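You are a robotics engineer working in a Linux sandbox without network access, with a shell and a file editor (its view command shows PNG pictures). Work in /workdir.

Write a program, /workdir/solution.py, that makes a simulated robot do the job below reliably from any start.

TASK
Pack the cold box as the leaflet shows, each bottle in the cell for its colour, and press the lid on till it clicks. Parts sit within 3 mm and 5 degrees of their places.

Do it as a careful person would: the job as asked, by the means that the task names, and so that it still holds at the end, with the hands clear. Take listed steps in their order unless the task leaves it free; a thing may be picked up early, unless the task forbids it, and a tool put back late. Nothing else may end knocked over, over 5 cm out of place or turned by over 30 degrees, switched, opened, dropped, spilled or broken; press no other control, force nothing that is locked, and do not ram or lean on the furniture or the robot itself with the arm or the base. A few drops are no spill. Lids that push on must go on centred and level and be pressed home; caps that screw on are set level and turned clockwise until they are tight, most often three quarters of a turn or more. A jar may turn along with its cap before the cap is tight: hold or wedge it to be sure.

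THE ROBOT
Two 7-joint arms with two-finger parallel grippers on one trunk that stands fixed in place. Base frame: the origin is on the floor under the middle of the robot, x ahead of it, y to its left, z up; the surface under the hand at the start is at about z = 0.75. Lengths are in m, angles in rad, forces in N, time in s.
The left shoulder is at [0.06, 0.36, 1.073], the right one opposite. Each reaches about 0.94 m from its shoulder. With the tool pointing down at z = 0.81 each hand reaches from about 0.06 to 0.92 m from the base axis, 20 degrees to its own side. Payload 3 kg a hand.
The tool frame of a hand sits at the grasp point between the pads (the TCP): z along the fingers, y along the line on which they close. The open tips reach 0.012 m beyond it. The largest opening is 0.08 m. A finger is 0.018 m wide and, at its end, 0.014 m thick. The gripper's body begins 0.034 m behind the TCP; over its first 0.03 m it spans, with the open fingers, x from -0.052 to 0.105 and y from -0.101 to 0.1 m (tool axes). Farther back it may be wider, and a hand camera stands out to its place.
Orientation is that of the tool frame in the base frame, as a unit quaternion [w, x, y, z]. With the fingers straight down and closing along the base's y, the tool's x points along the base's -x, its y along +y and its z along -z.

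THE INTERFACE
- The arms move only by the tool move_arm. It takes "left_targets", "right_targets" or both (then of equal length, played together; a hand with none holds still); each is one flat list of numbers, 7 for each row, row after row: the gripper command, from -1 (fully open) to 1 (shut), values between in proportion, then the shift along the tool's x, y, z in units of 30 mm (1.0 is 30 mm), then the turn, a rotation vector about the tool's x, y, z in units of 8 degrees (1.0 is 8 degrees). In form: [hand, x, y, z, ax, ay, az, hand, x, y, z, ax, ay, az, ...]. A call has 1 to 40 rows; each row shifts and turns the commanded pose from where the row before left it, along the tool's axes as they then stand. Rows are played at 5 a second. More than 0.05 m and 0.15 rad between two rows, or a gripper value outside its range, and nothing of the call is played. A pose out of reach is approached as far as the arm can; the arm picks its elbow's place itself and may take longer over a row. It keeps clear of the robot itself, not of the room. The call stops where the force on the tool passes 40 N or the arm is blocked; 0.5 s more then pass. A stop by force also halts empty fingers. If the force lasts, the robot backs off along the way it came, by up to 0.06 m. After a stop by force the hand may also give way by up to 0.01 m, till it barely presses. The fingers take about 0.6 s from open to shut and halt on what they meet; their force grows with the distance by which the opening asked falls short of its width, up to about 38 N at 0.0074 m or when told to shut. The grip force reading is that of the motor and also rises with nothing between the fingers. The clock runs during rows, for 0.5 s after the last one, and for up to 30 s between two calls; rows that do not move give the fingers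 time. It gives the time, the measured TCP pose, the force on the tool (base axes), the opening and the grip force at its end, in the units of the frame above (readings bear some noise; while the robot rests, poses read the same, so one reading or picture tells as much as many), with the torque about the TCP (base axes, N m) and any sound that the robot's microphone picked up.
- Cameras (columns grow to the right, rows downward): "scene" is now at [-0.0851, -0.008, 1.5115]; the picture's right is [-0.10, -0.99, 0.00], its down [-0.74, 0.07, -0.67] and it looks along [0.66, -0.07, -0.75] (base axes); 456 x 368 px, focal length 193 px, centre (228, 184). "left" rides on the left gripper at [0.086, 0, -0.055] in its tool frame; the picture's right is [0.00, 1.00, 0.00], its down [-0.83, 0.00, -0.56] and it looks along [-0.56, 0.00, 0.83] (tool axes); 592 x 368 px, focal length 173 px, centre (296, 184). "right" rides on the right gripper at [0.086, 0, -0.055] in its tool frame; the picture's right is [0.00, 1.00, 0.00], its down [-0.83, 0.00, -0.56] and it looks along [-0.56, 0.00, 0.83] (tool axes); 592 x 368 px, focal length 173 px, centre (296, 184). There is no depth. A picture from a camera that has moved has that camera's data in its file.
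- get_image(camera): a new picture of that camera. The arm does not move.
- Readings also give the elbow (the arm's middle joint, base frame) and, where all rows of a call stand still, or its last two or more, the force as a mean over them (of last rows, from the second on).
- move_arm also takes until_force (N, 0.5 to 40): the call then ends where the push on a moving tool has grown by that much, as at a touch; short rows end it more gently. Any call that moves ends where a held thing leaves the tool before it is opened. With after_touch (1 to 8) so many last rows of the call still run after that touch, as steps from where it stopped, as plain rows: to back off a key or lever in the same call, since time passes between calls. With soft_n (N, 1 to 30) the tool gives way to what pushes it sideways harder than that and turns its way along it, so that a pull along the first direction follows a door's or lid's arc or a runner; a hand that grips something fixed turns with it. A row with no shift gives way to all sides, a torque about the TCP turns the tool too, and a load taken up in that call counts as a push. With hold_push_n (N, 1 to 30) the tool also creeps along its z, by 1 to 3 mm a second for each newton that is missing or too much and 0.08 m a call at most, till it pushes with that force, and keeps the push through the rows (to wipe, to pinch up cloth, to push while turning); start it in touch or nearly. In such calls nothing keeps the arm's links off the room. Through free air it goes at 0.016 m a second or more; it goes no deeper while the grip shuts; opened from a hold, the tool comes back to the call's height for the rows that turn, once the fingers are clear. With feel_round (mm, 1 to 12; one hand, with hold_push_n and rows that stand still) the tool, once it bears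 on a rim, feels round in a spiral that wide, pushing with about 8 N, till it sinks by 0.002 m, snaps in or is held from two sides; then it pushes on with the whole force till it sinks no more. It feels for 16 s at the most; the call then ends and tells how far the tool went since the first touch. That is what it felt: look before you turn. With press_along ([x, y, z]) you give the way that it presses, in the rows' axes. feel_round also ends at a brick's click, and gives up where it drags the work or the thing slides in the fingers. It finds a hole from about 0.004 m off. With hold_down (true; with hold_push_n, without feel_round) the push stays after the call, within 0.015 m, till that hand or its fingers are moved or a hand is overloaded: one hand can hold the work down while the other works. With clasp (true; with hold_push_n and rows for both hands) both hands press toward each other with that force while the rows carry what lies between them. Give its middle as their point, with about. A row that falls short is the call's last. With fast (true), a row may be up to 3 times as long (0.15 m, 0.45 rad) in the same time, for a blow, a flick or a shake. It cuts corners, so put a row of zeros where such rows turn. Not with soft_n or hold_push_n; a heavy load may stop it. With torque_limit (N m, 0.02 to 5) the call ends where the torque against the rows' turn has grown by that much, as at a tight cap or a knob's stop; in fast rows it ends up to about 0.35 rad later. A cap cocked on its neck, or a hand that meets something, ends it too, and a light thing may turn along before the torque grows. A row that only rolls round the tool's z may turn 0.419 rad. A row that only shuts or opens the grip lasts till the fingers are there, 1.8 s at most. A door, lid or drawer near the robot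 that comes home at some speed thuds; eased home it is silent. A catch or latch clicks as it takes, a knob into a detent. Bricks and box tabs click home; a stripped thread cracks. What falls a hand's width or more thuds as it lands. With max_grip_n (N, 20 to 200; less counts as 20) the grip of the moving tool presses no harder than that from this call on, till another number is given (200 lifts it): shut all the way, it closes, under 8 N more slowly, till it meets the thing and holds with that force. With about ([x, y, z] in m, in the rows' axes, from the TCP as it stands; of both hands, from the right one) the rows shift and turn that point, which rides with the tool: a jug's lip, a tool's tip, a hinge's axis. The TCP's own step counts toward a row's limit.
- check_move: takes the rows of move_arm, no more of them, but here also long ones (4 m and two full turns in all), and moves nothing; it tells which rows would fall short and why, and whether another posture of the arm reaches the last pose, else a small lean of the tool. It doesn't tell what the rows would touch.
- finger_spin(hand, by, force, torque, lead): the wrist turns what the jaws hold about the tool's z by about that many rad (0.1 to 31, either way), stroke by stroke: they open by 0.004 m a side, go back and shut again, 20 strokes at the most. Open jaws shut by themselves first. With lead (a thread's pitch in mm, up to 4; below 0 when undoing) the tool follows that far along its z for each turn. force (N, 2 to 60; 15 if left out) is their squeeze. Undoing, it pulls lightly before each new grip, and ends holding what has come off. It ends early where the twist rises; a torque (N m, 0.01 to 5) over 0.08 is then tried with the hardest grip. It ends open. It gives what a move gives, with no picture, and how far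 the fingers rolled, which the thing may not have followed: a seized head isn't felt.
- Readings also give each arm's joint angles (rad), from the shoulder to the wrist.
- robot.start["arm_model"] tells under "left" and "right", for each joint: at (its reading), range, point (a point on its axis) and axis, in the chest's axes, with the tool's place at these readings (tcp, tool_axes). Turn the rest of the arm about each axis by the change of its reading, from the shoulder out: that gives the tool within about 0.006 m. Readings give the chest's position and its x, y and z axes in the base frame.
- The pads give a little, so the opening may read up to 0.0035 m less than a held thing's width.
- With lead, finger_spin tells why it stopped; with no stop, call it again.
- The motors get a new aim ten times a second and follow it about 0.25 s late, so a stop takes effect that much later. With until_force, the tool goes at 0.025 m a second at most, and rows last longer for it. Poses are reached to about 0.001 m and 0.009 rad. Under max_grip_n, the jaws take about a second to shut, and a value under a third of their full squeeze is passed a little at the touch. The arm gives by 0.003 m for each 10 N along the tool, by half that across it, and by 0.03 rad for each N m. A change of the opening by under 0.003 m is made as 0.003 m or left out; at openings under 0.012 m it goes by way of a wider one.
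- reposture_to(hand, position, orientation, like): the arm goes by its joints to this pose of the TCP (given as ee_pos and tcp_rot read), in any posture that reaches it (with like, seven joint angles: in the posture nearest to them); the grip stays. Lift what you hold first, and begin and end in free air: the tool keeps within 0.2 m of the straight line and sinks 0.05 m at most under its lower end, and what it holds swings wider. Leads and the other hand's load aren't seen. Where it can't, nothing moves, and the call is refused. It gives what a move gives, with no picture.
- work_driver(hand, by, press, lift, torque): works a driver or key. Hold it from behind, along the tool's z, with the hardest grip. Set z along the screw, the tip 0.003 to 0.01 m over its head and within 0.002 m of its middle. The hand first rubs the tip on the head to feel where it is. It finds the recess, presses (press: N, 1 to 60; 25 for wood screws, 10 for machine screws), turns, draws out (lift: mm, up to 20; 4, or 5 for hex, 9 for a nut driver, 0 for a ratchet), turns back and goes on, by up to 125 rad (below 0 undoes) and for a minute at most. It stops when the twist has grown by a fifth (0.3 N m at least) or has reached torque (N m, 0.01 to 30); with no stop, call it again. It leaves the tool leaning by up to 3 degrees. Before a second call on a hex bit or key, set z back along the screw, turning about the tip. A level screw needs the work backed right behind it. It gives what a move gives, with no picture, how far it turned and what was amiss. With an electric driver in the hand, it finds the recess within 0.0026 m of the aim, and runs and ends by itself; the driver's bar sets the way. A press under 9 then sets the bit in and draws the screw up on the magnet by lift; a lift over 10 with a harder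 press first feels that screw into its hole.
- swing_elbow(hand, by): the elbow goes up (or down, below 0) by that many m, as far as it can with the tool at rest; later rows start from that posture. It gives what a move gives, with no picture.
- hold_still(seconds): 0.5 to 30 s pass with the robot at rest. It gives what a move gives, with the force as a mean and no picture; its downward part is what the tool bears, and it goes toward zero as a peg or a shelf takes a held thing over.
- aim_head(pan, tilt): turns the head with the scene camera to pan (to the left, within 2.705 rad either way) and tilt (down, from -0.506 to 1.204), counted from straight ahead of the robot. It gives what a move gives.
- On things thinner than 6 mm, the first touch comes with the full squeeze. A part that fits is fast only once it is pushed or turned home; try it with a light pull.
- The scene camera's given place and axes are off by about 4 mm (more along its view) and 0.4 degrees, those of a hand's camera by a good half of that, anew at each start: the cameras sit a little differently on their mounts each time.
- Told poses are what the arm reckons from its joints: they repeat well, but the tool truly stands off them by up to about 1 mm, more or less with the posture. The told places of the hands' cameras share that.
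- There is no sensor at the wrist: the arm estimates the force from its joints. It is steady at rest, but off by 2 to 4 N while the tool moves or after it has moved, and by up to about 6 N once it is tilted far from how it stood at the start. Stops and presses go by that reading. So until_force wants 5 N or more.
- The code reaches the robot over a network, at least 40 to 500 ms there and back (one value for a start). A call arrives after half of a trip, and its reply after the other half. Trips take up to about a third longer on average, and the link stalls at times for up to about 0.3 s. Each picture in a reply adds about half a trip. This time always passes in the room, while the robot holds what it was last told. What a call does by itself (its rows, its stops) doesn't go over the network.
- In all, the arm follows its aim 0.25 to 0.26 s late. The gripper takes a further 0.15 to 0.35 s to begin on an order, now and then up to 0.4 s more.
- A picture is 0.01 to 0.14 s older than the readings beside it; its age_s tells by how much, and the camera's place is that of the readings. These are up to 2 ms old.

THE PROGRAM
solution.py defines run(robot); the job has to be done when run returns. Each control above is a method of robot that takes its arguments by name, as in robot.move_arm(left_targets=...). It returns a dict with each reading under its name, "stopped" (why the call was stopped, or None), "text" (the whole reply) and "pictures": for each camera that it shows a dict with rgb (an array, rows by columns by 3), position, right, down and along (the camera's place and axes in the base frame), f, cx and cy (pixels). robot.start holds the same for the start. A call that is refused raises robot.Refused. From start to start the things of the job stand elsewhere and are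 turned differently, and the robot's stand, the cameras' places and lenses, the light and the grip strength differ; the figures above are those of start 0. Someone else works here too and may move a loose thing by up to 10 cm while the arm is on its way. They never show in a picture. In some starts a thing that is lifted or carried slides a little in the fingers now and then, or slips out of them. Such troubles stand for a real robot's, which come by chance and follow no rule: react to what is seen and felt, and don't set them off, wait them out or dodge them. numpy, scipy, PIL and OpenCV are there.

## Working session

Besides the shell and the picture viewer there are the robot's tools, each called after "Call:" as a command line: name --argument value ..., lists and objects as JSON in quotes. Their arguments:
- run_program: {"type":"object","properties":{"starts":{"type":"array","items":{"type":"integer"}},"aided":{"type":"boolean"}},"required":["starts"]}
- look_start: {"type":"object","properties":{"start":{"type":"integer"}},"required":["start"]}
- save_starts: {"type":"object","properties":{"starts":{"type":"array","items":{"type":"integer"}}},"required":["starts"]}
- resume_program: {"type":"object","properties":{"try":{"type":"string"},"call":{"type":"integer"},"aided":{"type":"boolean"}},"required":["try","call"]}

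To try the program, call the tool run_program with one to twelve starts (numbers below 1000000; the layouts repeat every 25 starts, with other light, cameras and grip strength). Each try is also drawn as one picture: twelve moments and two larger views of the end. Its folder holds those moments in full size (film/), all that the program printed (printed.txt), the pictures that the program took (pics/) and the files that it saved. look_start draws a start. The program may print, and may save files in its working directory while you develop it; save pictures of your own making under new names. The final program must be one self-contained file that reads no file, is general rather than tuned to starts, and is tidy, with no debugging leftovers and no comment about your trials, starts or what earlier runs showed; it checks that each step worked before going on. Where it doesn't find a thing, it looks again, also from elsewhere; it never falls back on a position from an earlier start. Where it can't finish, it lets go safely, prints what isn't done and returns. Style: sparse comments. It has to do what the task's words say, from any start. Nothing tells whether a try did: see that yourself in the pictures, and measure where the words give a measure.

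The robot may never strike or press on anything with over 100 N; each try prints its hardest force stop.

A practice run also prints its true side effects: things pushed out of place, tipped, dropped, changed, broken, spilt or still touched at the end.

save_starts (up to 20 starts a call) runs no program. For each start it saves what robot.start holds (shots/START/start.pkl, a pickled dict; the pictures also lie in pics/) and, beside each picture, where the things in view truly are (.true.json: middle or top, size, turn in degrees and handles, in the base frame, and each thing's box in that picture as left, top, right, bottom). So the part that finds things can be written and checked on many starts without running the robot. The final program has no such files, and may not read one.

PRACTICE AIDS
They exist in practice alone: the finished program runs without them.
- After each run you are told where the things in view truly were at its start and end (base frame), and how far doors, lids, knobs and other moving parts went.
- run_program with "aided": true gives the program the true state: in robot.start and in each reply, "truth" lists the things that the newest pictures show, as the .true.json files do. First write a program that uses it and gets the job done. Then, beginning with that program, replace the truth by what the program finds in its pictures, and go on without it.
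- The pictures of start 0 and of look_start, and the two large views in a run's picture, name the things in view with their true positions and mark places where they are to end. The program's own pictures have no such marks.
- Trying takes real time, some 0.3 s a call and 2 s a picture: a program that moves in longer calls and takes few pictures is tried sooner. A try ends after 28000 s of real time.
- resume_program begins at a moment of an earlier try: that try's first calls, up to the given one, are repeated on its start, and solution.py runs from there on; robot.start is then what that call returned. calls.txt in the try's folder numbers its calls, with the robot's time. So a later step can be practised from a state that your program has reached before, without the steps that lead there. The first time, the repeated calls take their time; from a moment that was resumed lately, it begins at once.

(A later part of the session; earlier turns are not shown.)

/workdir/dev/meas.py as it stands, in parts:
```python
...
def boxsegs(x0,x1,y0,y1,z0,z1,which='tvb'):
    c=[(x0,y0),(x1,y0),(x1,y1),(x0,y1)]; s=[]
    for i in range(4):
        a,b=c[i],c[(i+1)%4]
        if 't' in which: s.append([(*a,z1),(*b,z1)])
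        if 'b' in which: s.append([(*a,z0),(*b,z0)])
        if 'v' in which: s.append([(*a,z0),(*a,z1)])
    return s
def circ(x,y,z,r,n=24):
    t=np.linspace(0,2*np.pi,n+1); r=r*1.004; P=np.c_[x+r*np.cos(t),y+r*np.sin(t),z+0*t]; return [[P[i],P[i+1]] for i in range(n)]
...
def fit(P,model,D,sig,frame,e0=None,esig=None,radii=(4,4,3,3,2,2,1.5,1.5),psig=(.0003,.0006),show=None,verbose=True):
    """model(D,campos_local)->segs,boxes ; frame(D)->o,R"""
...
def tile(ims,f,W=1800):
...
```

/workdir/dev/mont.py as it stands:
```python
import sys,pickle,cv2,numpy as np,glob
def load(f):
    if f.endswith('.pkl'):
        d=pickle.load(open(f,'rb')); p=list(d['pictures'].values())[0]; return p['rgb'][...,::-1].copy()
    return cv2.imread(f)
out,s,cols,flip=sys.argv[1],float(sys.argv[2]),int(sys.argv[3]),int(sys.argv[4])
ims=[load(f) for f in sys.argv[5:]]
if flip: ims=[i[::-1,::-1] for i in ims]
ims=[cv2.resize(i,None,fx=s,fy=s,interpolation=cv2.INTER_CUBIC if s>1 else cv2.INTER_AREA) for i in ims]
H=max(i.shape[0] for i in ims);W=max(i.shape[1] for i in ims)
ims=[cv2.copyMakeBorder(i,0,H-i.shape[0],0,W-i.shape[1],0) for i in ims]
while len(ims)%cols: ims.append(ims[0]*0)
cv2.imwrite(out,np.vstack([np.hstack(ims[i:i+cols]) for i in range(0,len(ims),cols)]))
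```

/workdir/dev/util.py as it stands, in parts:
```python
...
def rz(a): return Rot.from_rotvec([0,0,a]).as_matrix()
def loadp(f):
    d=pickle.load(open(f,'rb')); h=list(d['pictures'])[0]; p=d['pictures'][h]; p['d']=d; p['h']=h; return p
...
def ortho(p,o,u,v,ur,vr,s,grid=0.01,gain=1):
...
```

View /workdir/v/a.png

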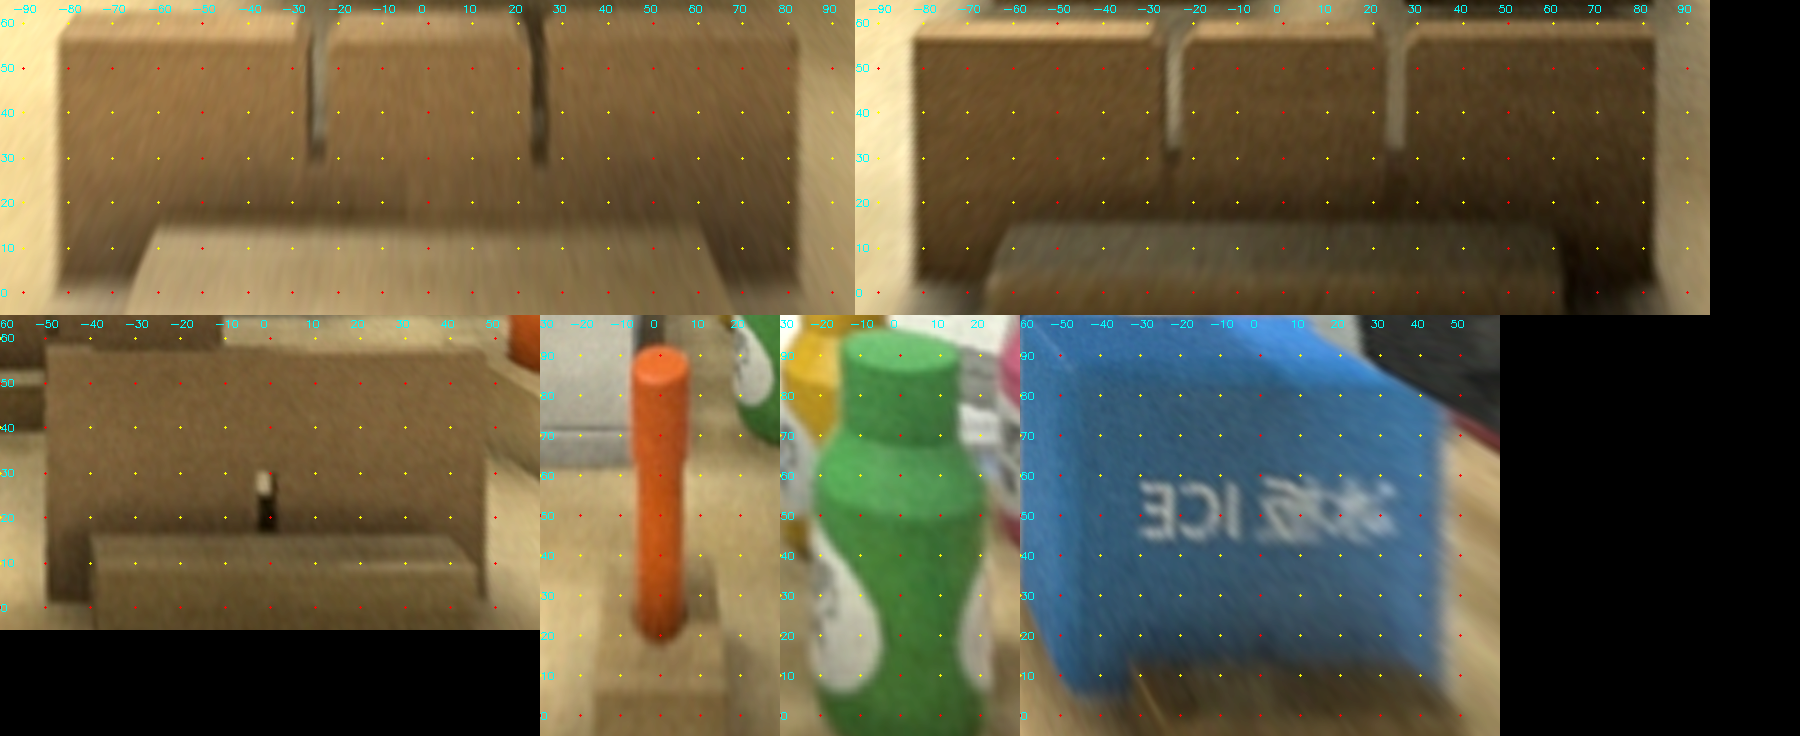

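```bash
cd /workdir/dev && cat > m2.py <<'E'
from meas import *
D0,e=pickle.load(open('/tmp/m1.pkl','rb'))
F=[loadp(f) for f in sorted(glob.glob('/workdir/runs/004_start10/*_v.pkl'))]; G=[loadp(f) for f in sorted(glob.glob('/workdir/runs/003_start10/*.pkl'))]
class O:
    def __init__(s,d): s.__dict__.update(d)
fr=lambda d:(np.array([.6451,.1511,.759])+rz(-np.pi/2)@[d['x'],d['y'],0],rz(-np.pi/2+d.get('a',0)))
es=[1e-4]*3+[2e-4]*3
def sil(c,r0,z0,r1,z1):
    rho=np.hypot(c[0],c[1]); th=np.arctan2(c[1],c[0]); rc=r0+(r1-r0)*(c[2]-z0)/(z1-z0); k=np.clip(rc/rho,-1,1); out=[]
    for s in(1,-1):
        a=th+s*np.arccos(k); u=np.array([np.cos(a),np.sin(a)]); out.append([(*(r0*u),z0),(*(r1*u),z1)])
    return out
def front(c,z,r,half=1.2):
    th=np.arctan2(c[1],c[0])+np.linspace(-half,half,13); P=np.c_[r*np.cos(th),r*np.sin(th),z+0*th]; return [[P[i],P[i+1]] for i in range(12)]
out=[]
def go(name,P,model,D,sig,show):
    print(name)
    for it in range(2): D,_,ims,_=fit(P,model,D,sig,fr,e0=e,esig=es,show=show,verbose=it==1)
    out.extend(ims)
def logger(d,c):
    d=O(d); return sil(c,d.rs,.028,d.rs,d.zh-.004)+sil(c,d.rh,d.zh+.003,d.rh,d.h)+circ(0,0,d.h,d.rh,12),[]
go('logger',[F[14],F[15],F[16],F[17],F[11],F[12],G[15],G[13]],logger,dict(x=.145,y=-.137,rs=.0055,rh=.0073,zh=.063,h=.088),dict(zh=0),[0,1,6])
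def bottle(d,c):
    d=O(d); return sil(c,d.rb,.003,d.rb,d.zb)+sil(c,d.rb,d.zb,d.rc,d.zc)+sil(c,d.rc,d.zc,d.rc,d.h)+circ(0,0,d.h,d.rc)+front(c,d.zb,d.rb)+front(c,d.zc,d.rc)+front(c,0,d.r0),[]
go('bottle',[F[15],F[16],F[17],G[15],F[0],F[10]],bottle,dict(x=.2,y=-.037,rb=.0215,rc=.0147,zb=.06,zc=.073,h=.092,r0=.0205),{},[0,2,3])
def lid(d,c):
    d=O(d); return boxsegs(-d.ox,d.ox,-d.oy,d.oy,0,d.h)+boxsegs(-d.hx,d.hx,-d.hy,d.hy,d.h,d.ht),[[-d.ox,d.ox,-d.oy,d.oy,0,d.h],[-d.hx,d.hx,-d.hy,d.hy,d.h,d.ht]]
go('lid',[F[18],F[19],F[20],F[21],G[16]],lid,dict(x=-.308,y=-.006,a=np.radians(14),ox=.134,oy=.0665,h=.054,hx=.042,hy=.01,ht=.072),dict(a=.03,h=.01,hx=.01,hy=.01),[0,3,4])
def long(d,c):
    d=O(d); S=[]; y=np.sign(c[1])*d.t
    for a,b in[(-d.l,-d.s-.006),(-d.s+.006,d.s-.006),(d.s+.006,d.l)]:
        for u in(1,-1): S.append([(a,u*d.t,d.h),(b,u*d.t,d.h)])
    for s in(1,-1):
        S+=[[(s*d.l,y,0.003),(s*d.l,y,d.h)]]+[[(s*d.s+u*d.w,y,.031),(s*d.s+u*d.w,y,.051)] for u in(1,-1)]
    return S,[]
go('long',[F[11],F[12],F[10],G[10],G[9],G[13],G[14],G[15],F[13]],long,dict(x=-.03,y=-.124,a=0,l=.083,s=.025,w=.002,t=.0015,h=.056),dict(a=.01),[])
def ice(d,c):
    d=O(d); return boxsegs(-d.t,d.t,-d.l,d.l,0.02,d.h,'tv'),[[-d.t,d.t,-d.l,d.l,0,d.h]]
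go('ice',[F[15],F[16],G[15],F[17],F[14]],ice,dict(x=.235,y=-.147,a=0,l=.049,t=.01,h=.086),dict(a=.01),[1])
tile(out,'/workdir/v/a.png')
E
python3 m2.py | grep -v ^cam
```

```text
logger
med res 0.198 x 145.12(0.17); y -136.62(0.17); rs 5.60(0.04); rh 7.25(0.04); h 87.34(0.22)
bottle
med res 0.256 x 199.97(0.21); y -36.65(0.26); rb 20.97(0.06); rc 14.67(0.05); zb 59.72(0.24); zc 72.95(0.23); h 91.47(0.20); r0 18.51(0.26)
lid
med res 0.156 x -307.36(0.17); y -6.14(0.18); a 251.93(0.41); ox 134.30(0.15); oy 66.65(0.08); h 49.89(0.12); hx 44.38(0.08); hy 12.65(0.03); ht 69.53(0.13)
long
med res 0.148 x -29.51(0.15); y -123.87(0.14); a 0.33(0.44); l 82.51(0.10); s 24.62(0.06); w 1.77(0.05); t 1.51(0.02); h 56.15(0.19)
ice
med res 0.208 x 234.93(0.24); y -147.50(0.23); a 2.82(1.04); l 46.80(0.16); t 9.33(0.04); h 84.42(0.33)
```

View /workdir/v/a.png

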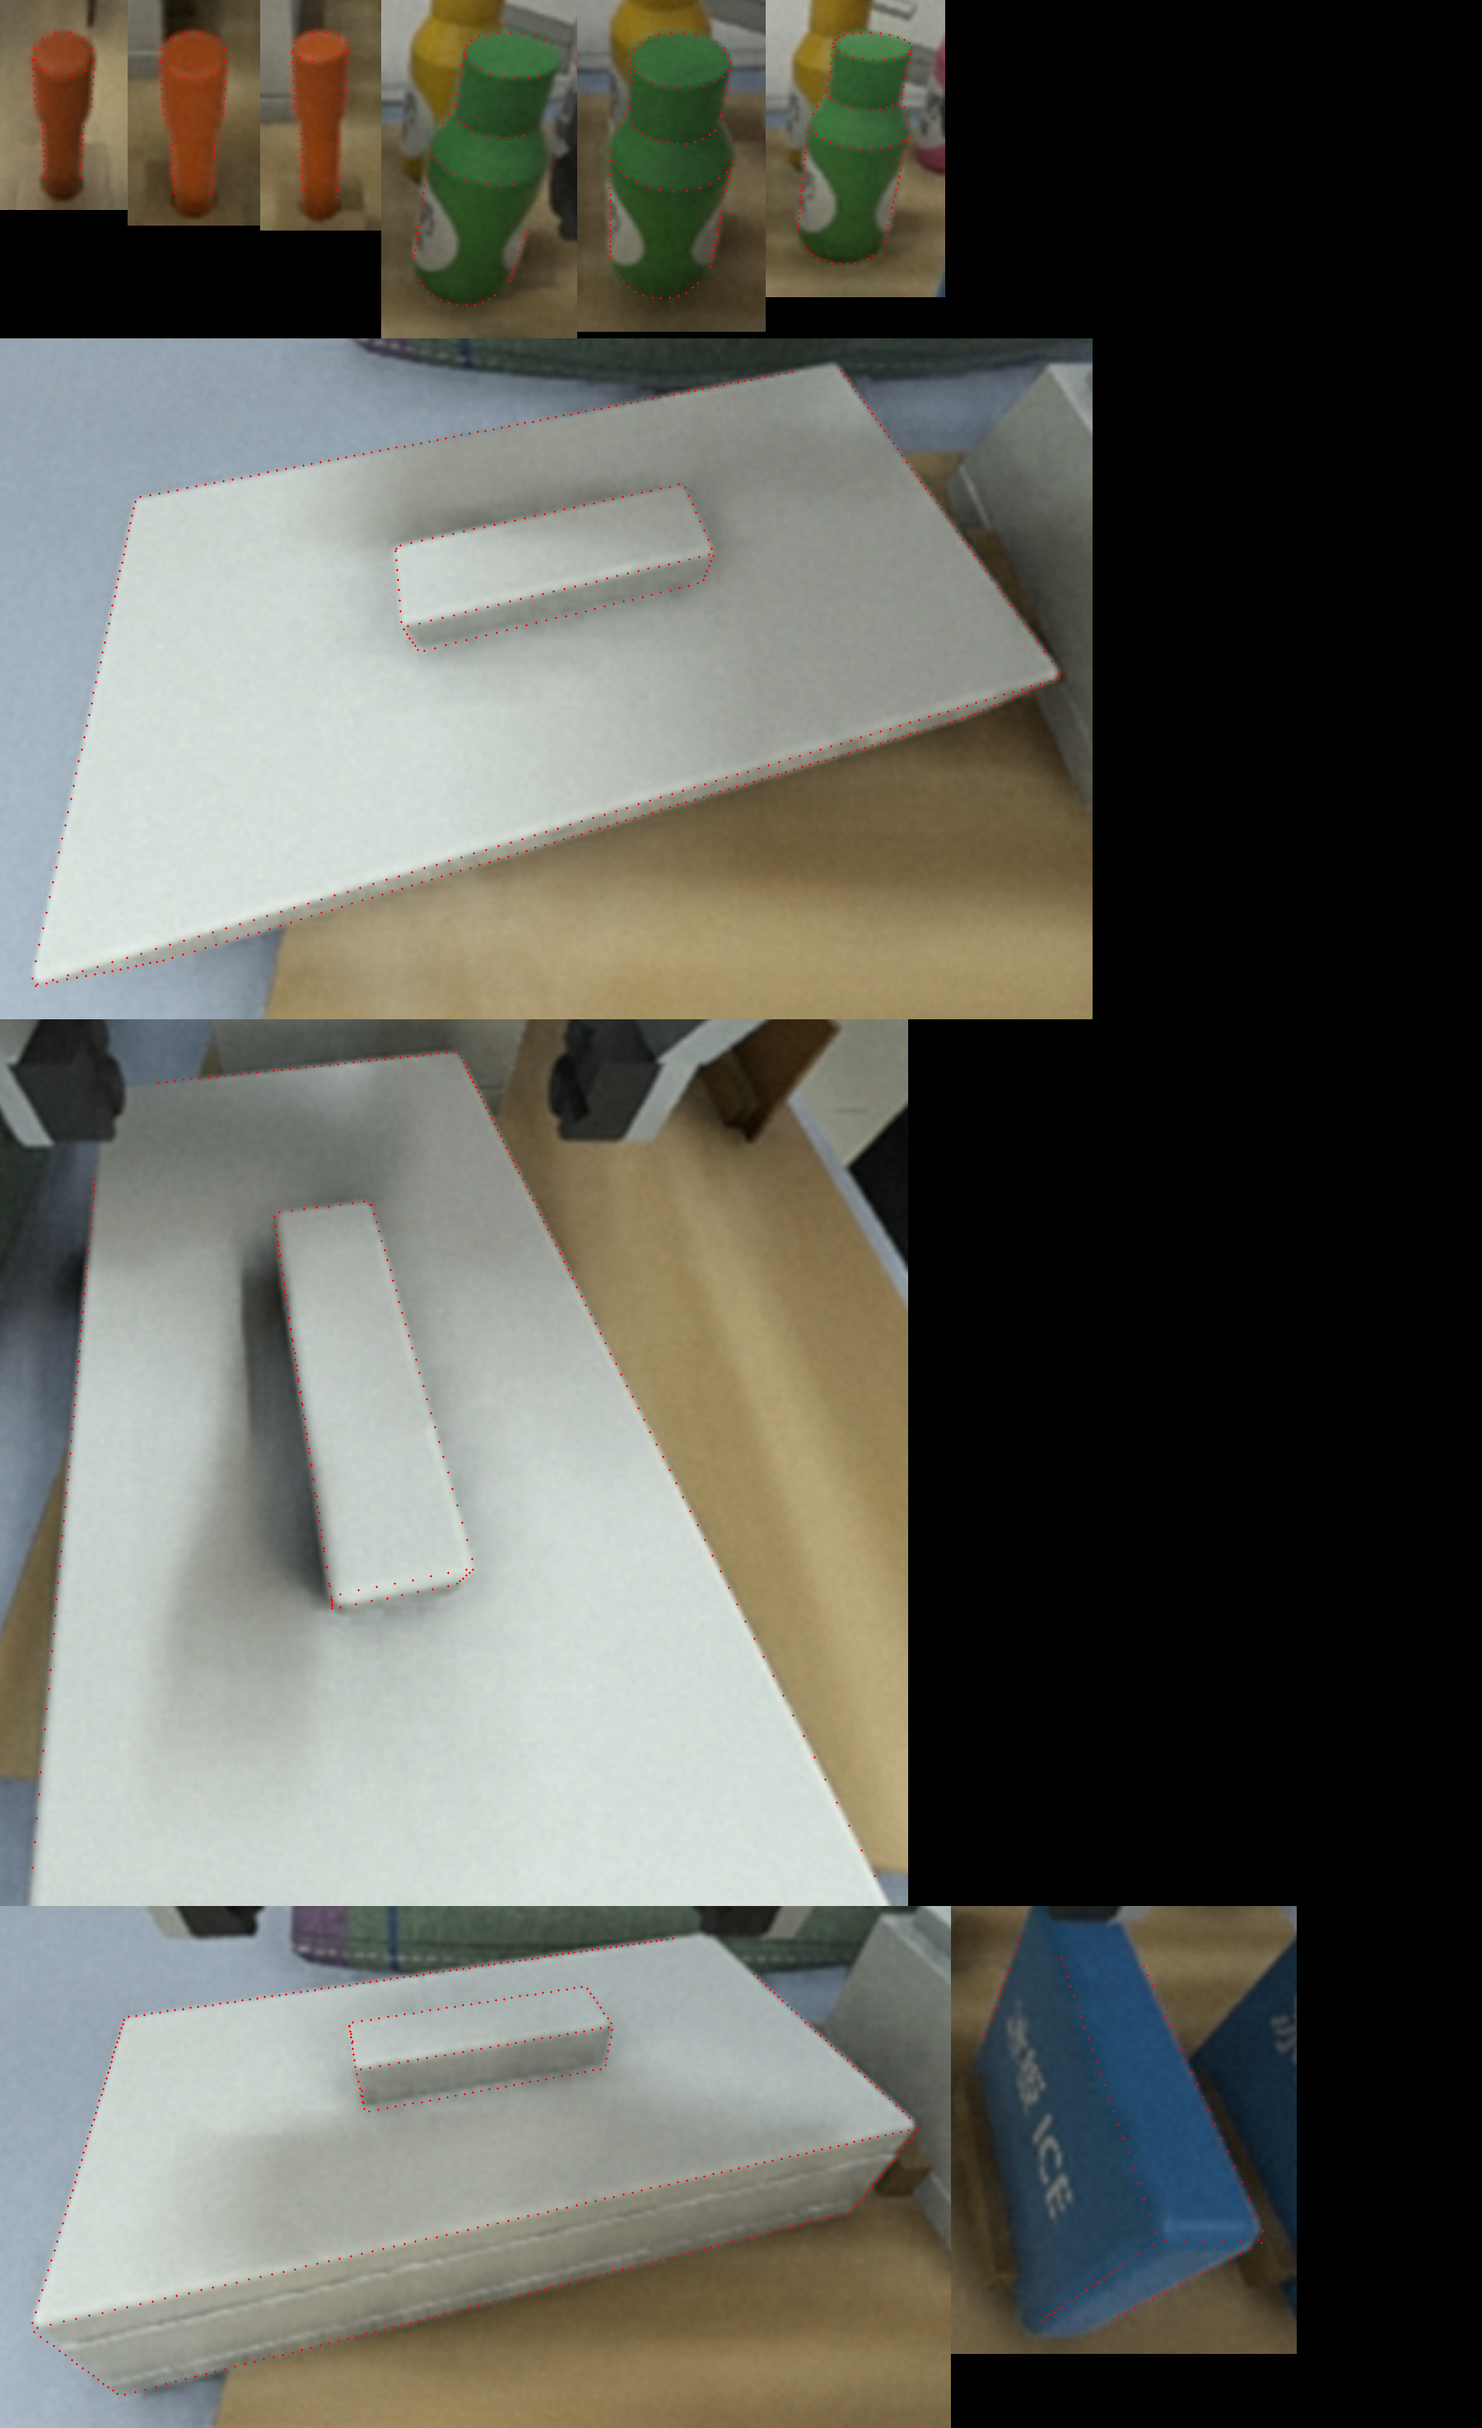

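```bash
cd /workdir
cat > /tmp/a.py <<'E'
import sys,json; sys.path.insert(0,'/workdir/dev')
from meas import *
ims=[]
for i in range(15):
    d=pickle.load(open(f'/workdir/shots/{i}/start.pkl','rb')); s=''
    for h in('left','right'):
        p=d['pictures'][h]; q=d[h+'_tcp_rot']; R=Rot.from_quat([*q[1:],q[0]]).as_matrix()
        s+=' %s %s f%.0f'%(((p['position']-d[h+'_ee_pos'])@R).round(3),(p['along']@R).round(2),p['f'])
    print(i,s,d['pictures']['scene']['f'],d['pictures']['scene']['position'])
    L=[x for c in('scene','right') for x in json.load(open(f'/workdir/shots/{i}/pics/000_{c}.true.json'))['things'] if 'leaflet' in x['name']]
    if L:
        B=rz(np.radians(L[0]['yaw'])); ims.append(ortho(d['pictures']['right'],np.array(L[0]['centre']),B[:,0],B@[0,.587,.81],(-.12,.12),(-.06,.05),1450,grid=1))
tile(ims,'/workdir/v/a.png')
E
python3 /tmp/a.py
```

```text
0  [ 0.086 -0.001 -0.055] [-0.56 -0.    0.83] f173 [ 0.086 -0.    -0.053] [-0.56  0.    0.83] f173 192.8 [-0.0851 -0.008   1.5115]
1  [ 0.085  0.    -0.055] [-0.56  0.    0.83] f173 [ 0.085  0.    -0.054] [-0.56  0.    0.83] f173 215.3 [-0.0946  0.036   1.5097]
2  [ 0.085 -0.    -0.055] [-0.56 -0.    0.83] f173 [ 0.086 -0.    -0.053] [-0.56 -0.    0.83] f173 199.9 [-0.0836 -0.0054  1.5134]
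3  [ 0.085 -0.    -0.055] [-0.56  0.    0.83] f173 [ 0.086 -0.    -0.054] [-0.56  0.    0.83] f173 175.3 [-0.0855 -0.0098  1.5112]
4  [ 0.086  0.    -0.055] [-0.56 -0.    0.83] f173 [ 0.086  0.    -0.054] [-0.56 -0.    0.83] f173 196.5 [-0.099   0.0383  1.5059]
5  [ 0.085  0.    -0.055] [-0.56  0.    0.83] f173 [ 0.086 -0.    -0.054] [-0.56  0.    0.83] f173 217.6 [-0.0824  0.0044  1.5153]
6  [ 0.086  0.    -0.055] [-0.56 -0.    0.83] f173 [ 0.085  0.001 -0.054] [-0.56 -0.    0.83] f173 219.0 [-0.0829 -0.0165  1.5171]
7  [ 0.086  0.    -0.055] [-0.56 -0.    0.83] f173 [ 0.086 -0.    -0.054] [-0.56 -0.    0.83] f173 170.7 [-0.0835 -0.0109  1.5146]
8  [ 0.086 -0.    -0.055] [-0.56  0.    0.83] f173 [ 0.086  0.    -0.054] [-0.56  0.    0.83] f173 221.7 [-0.085  -0.0021  1.511 ]
9  [ 0.085 -0.    -0.055] [-0.56  0.    0.83] f173 [ 0.086 -0.    -0.054] [-0.56 -0.    0.83] f173 185.0 [-0.0875 -0.0078  1.5078]
10  [ 0.085  0.    -0.055] [-0.56 -0.    0.83] f173 [ 0.085 -0.    -0.054] [-0.56 -0.    0.83] f173 197.3 [-0.0859  0.0123  1.5109]
11  [ 0.086  0.001 -0.055] [-0.56 -0.    0.83] f173 [ 0.085  0.    -0.054] [-0.56 -0.    0.83] f173 182.2 [-0.0837 -0.0063  1.5133]
12  [ 0.086 -0.001 -0.055] [-0.56 -0.    0.83] f173 [ 0.086  0.    -0.054] [-0.56 -0.    0.83] f173 180.9 [-8.4900e-02  1.3000e-03  1.5112e+00]
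13  [ 0.086 -0.    -0.055] [-0.56  0.    0.83] f173 [ 0.086  0.    -0.054] [-0.56 -0.    0.83] f173 231.0 [-0.0829 -0.0042  1.5144]
14  [ 0.086 -0.001 -0.055] [-0.56 -0.    0.83] f173 [ 0.086  0.    -0.054] [-0.56 -0.    0.83] f173 183.8 [-0.0846 -0.0126  1.5131]
```

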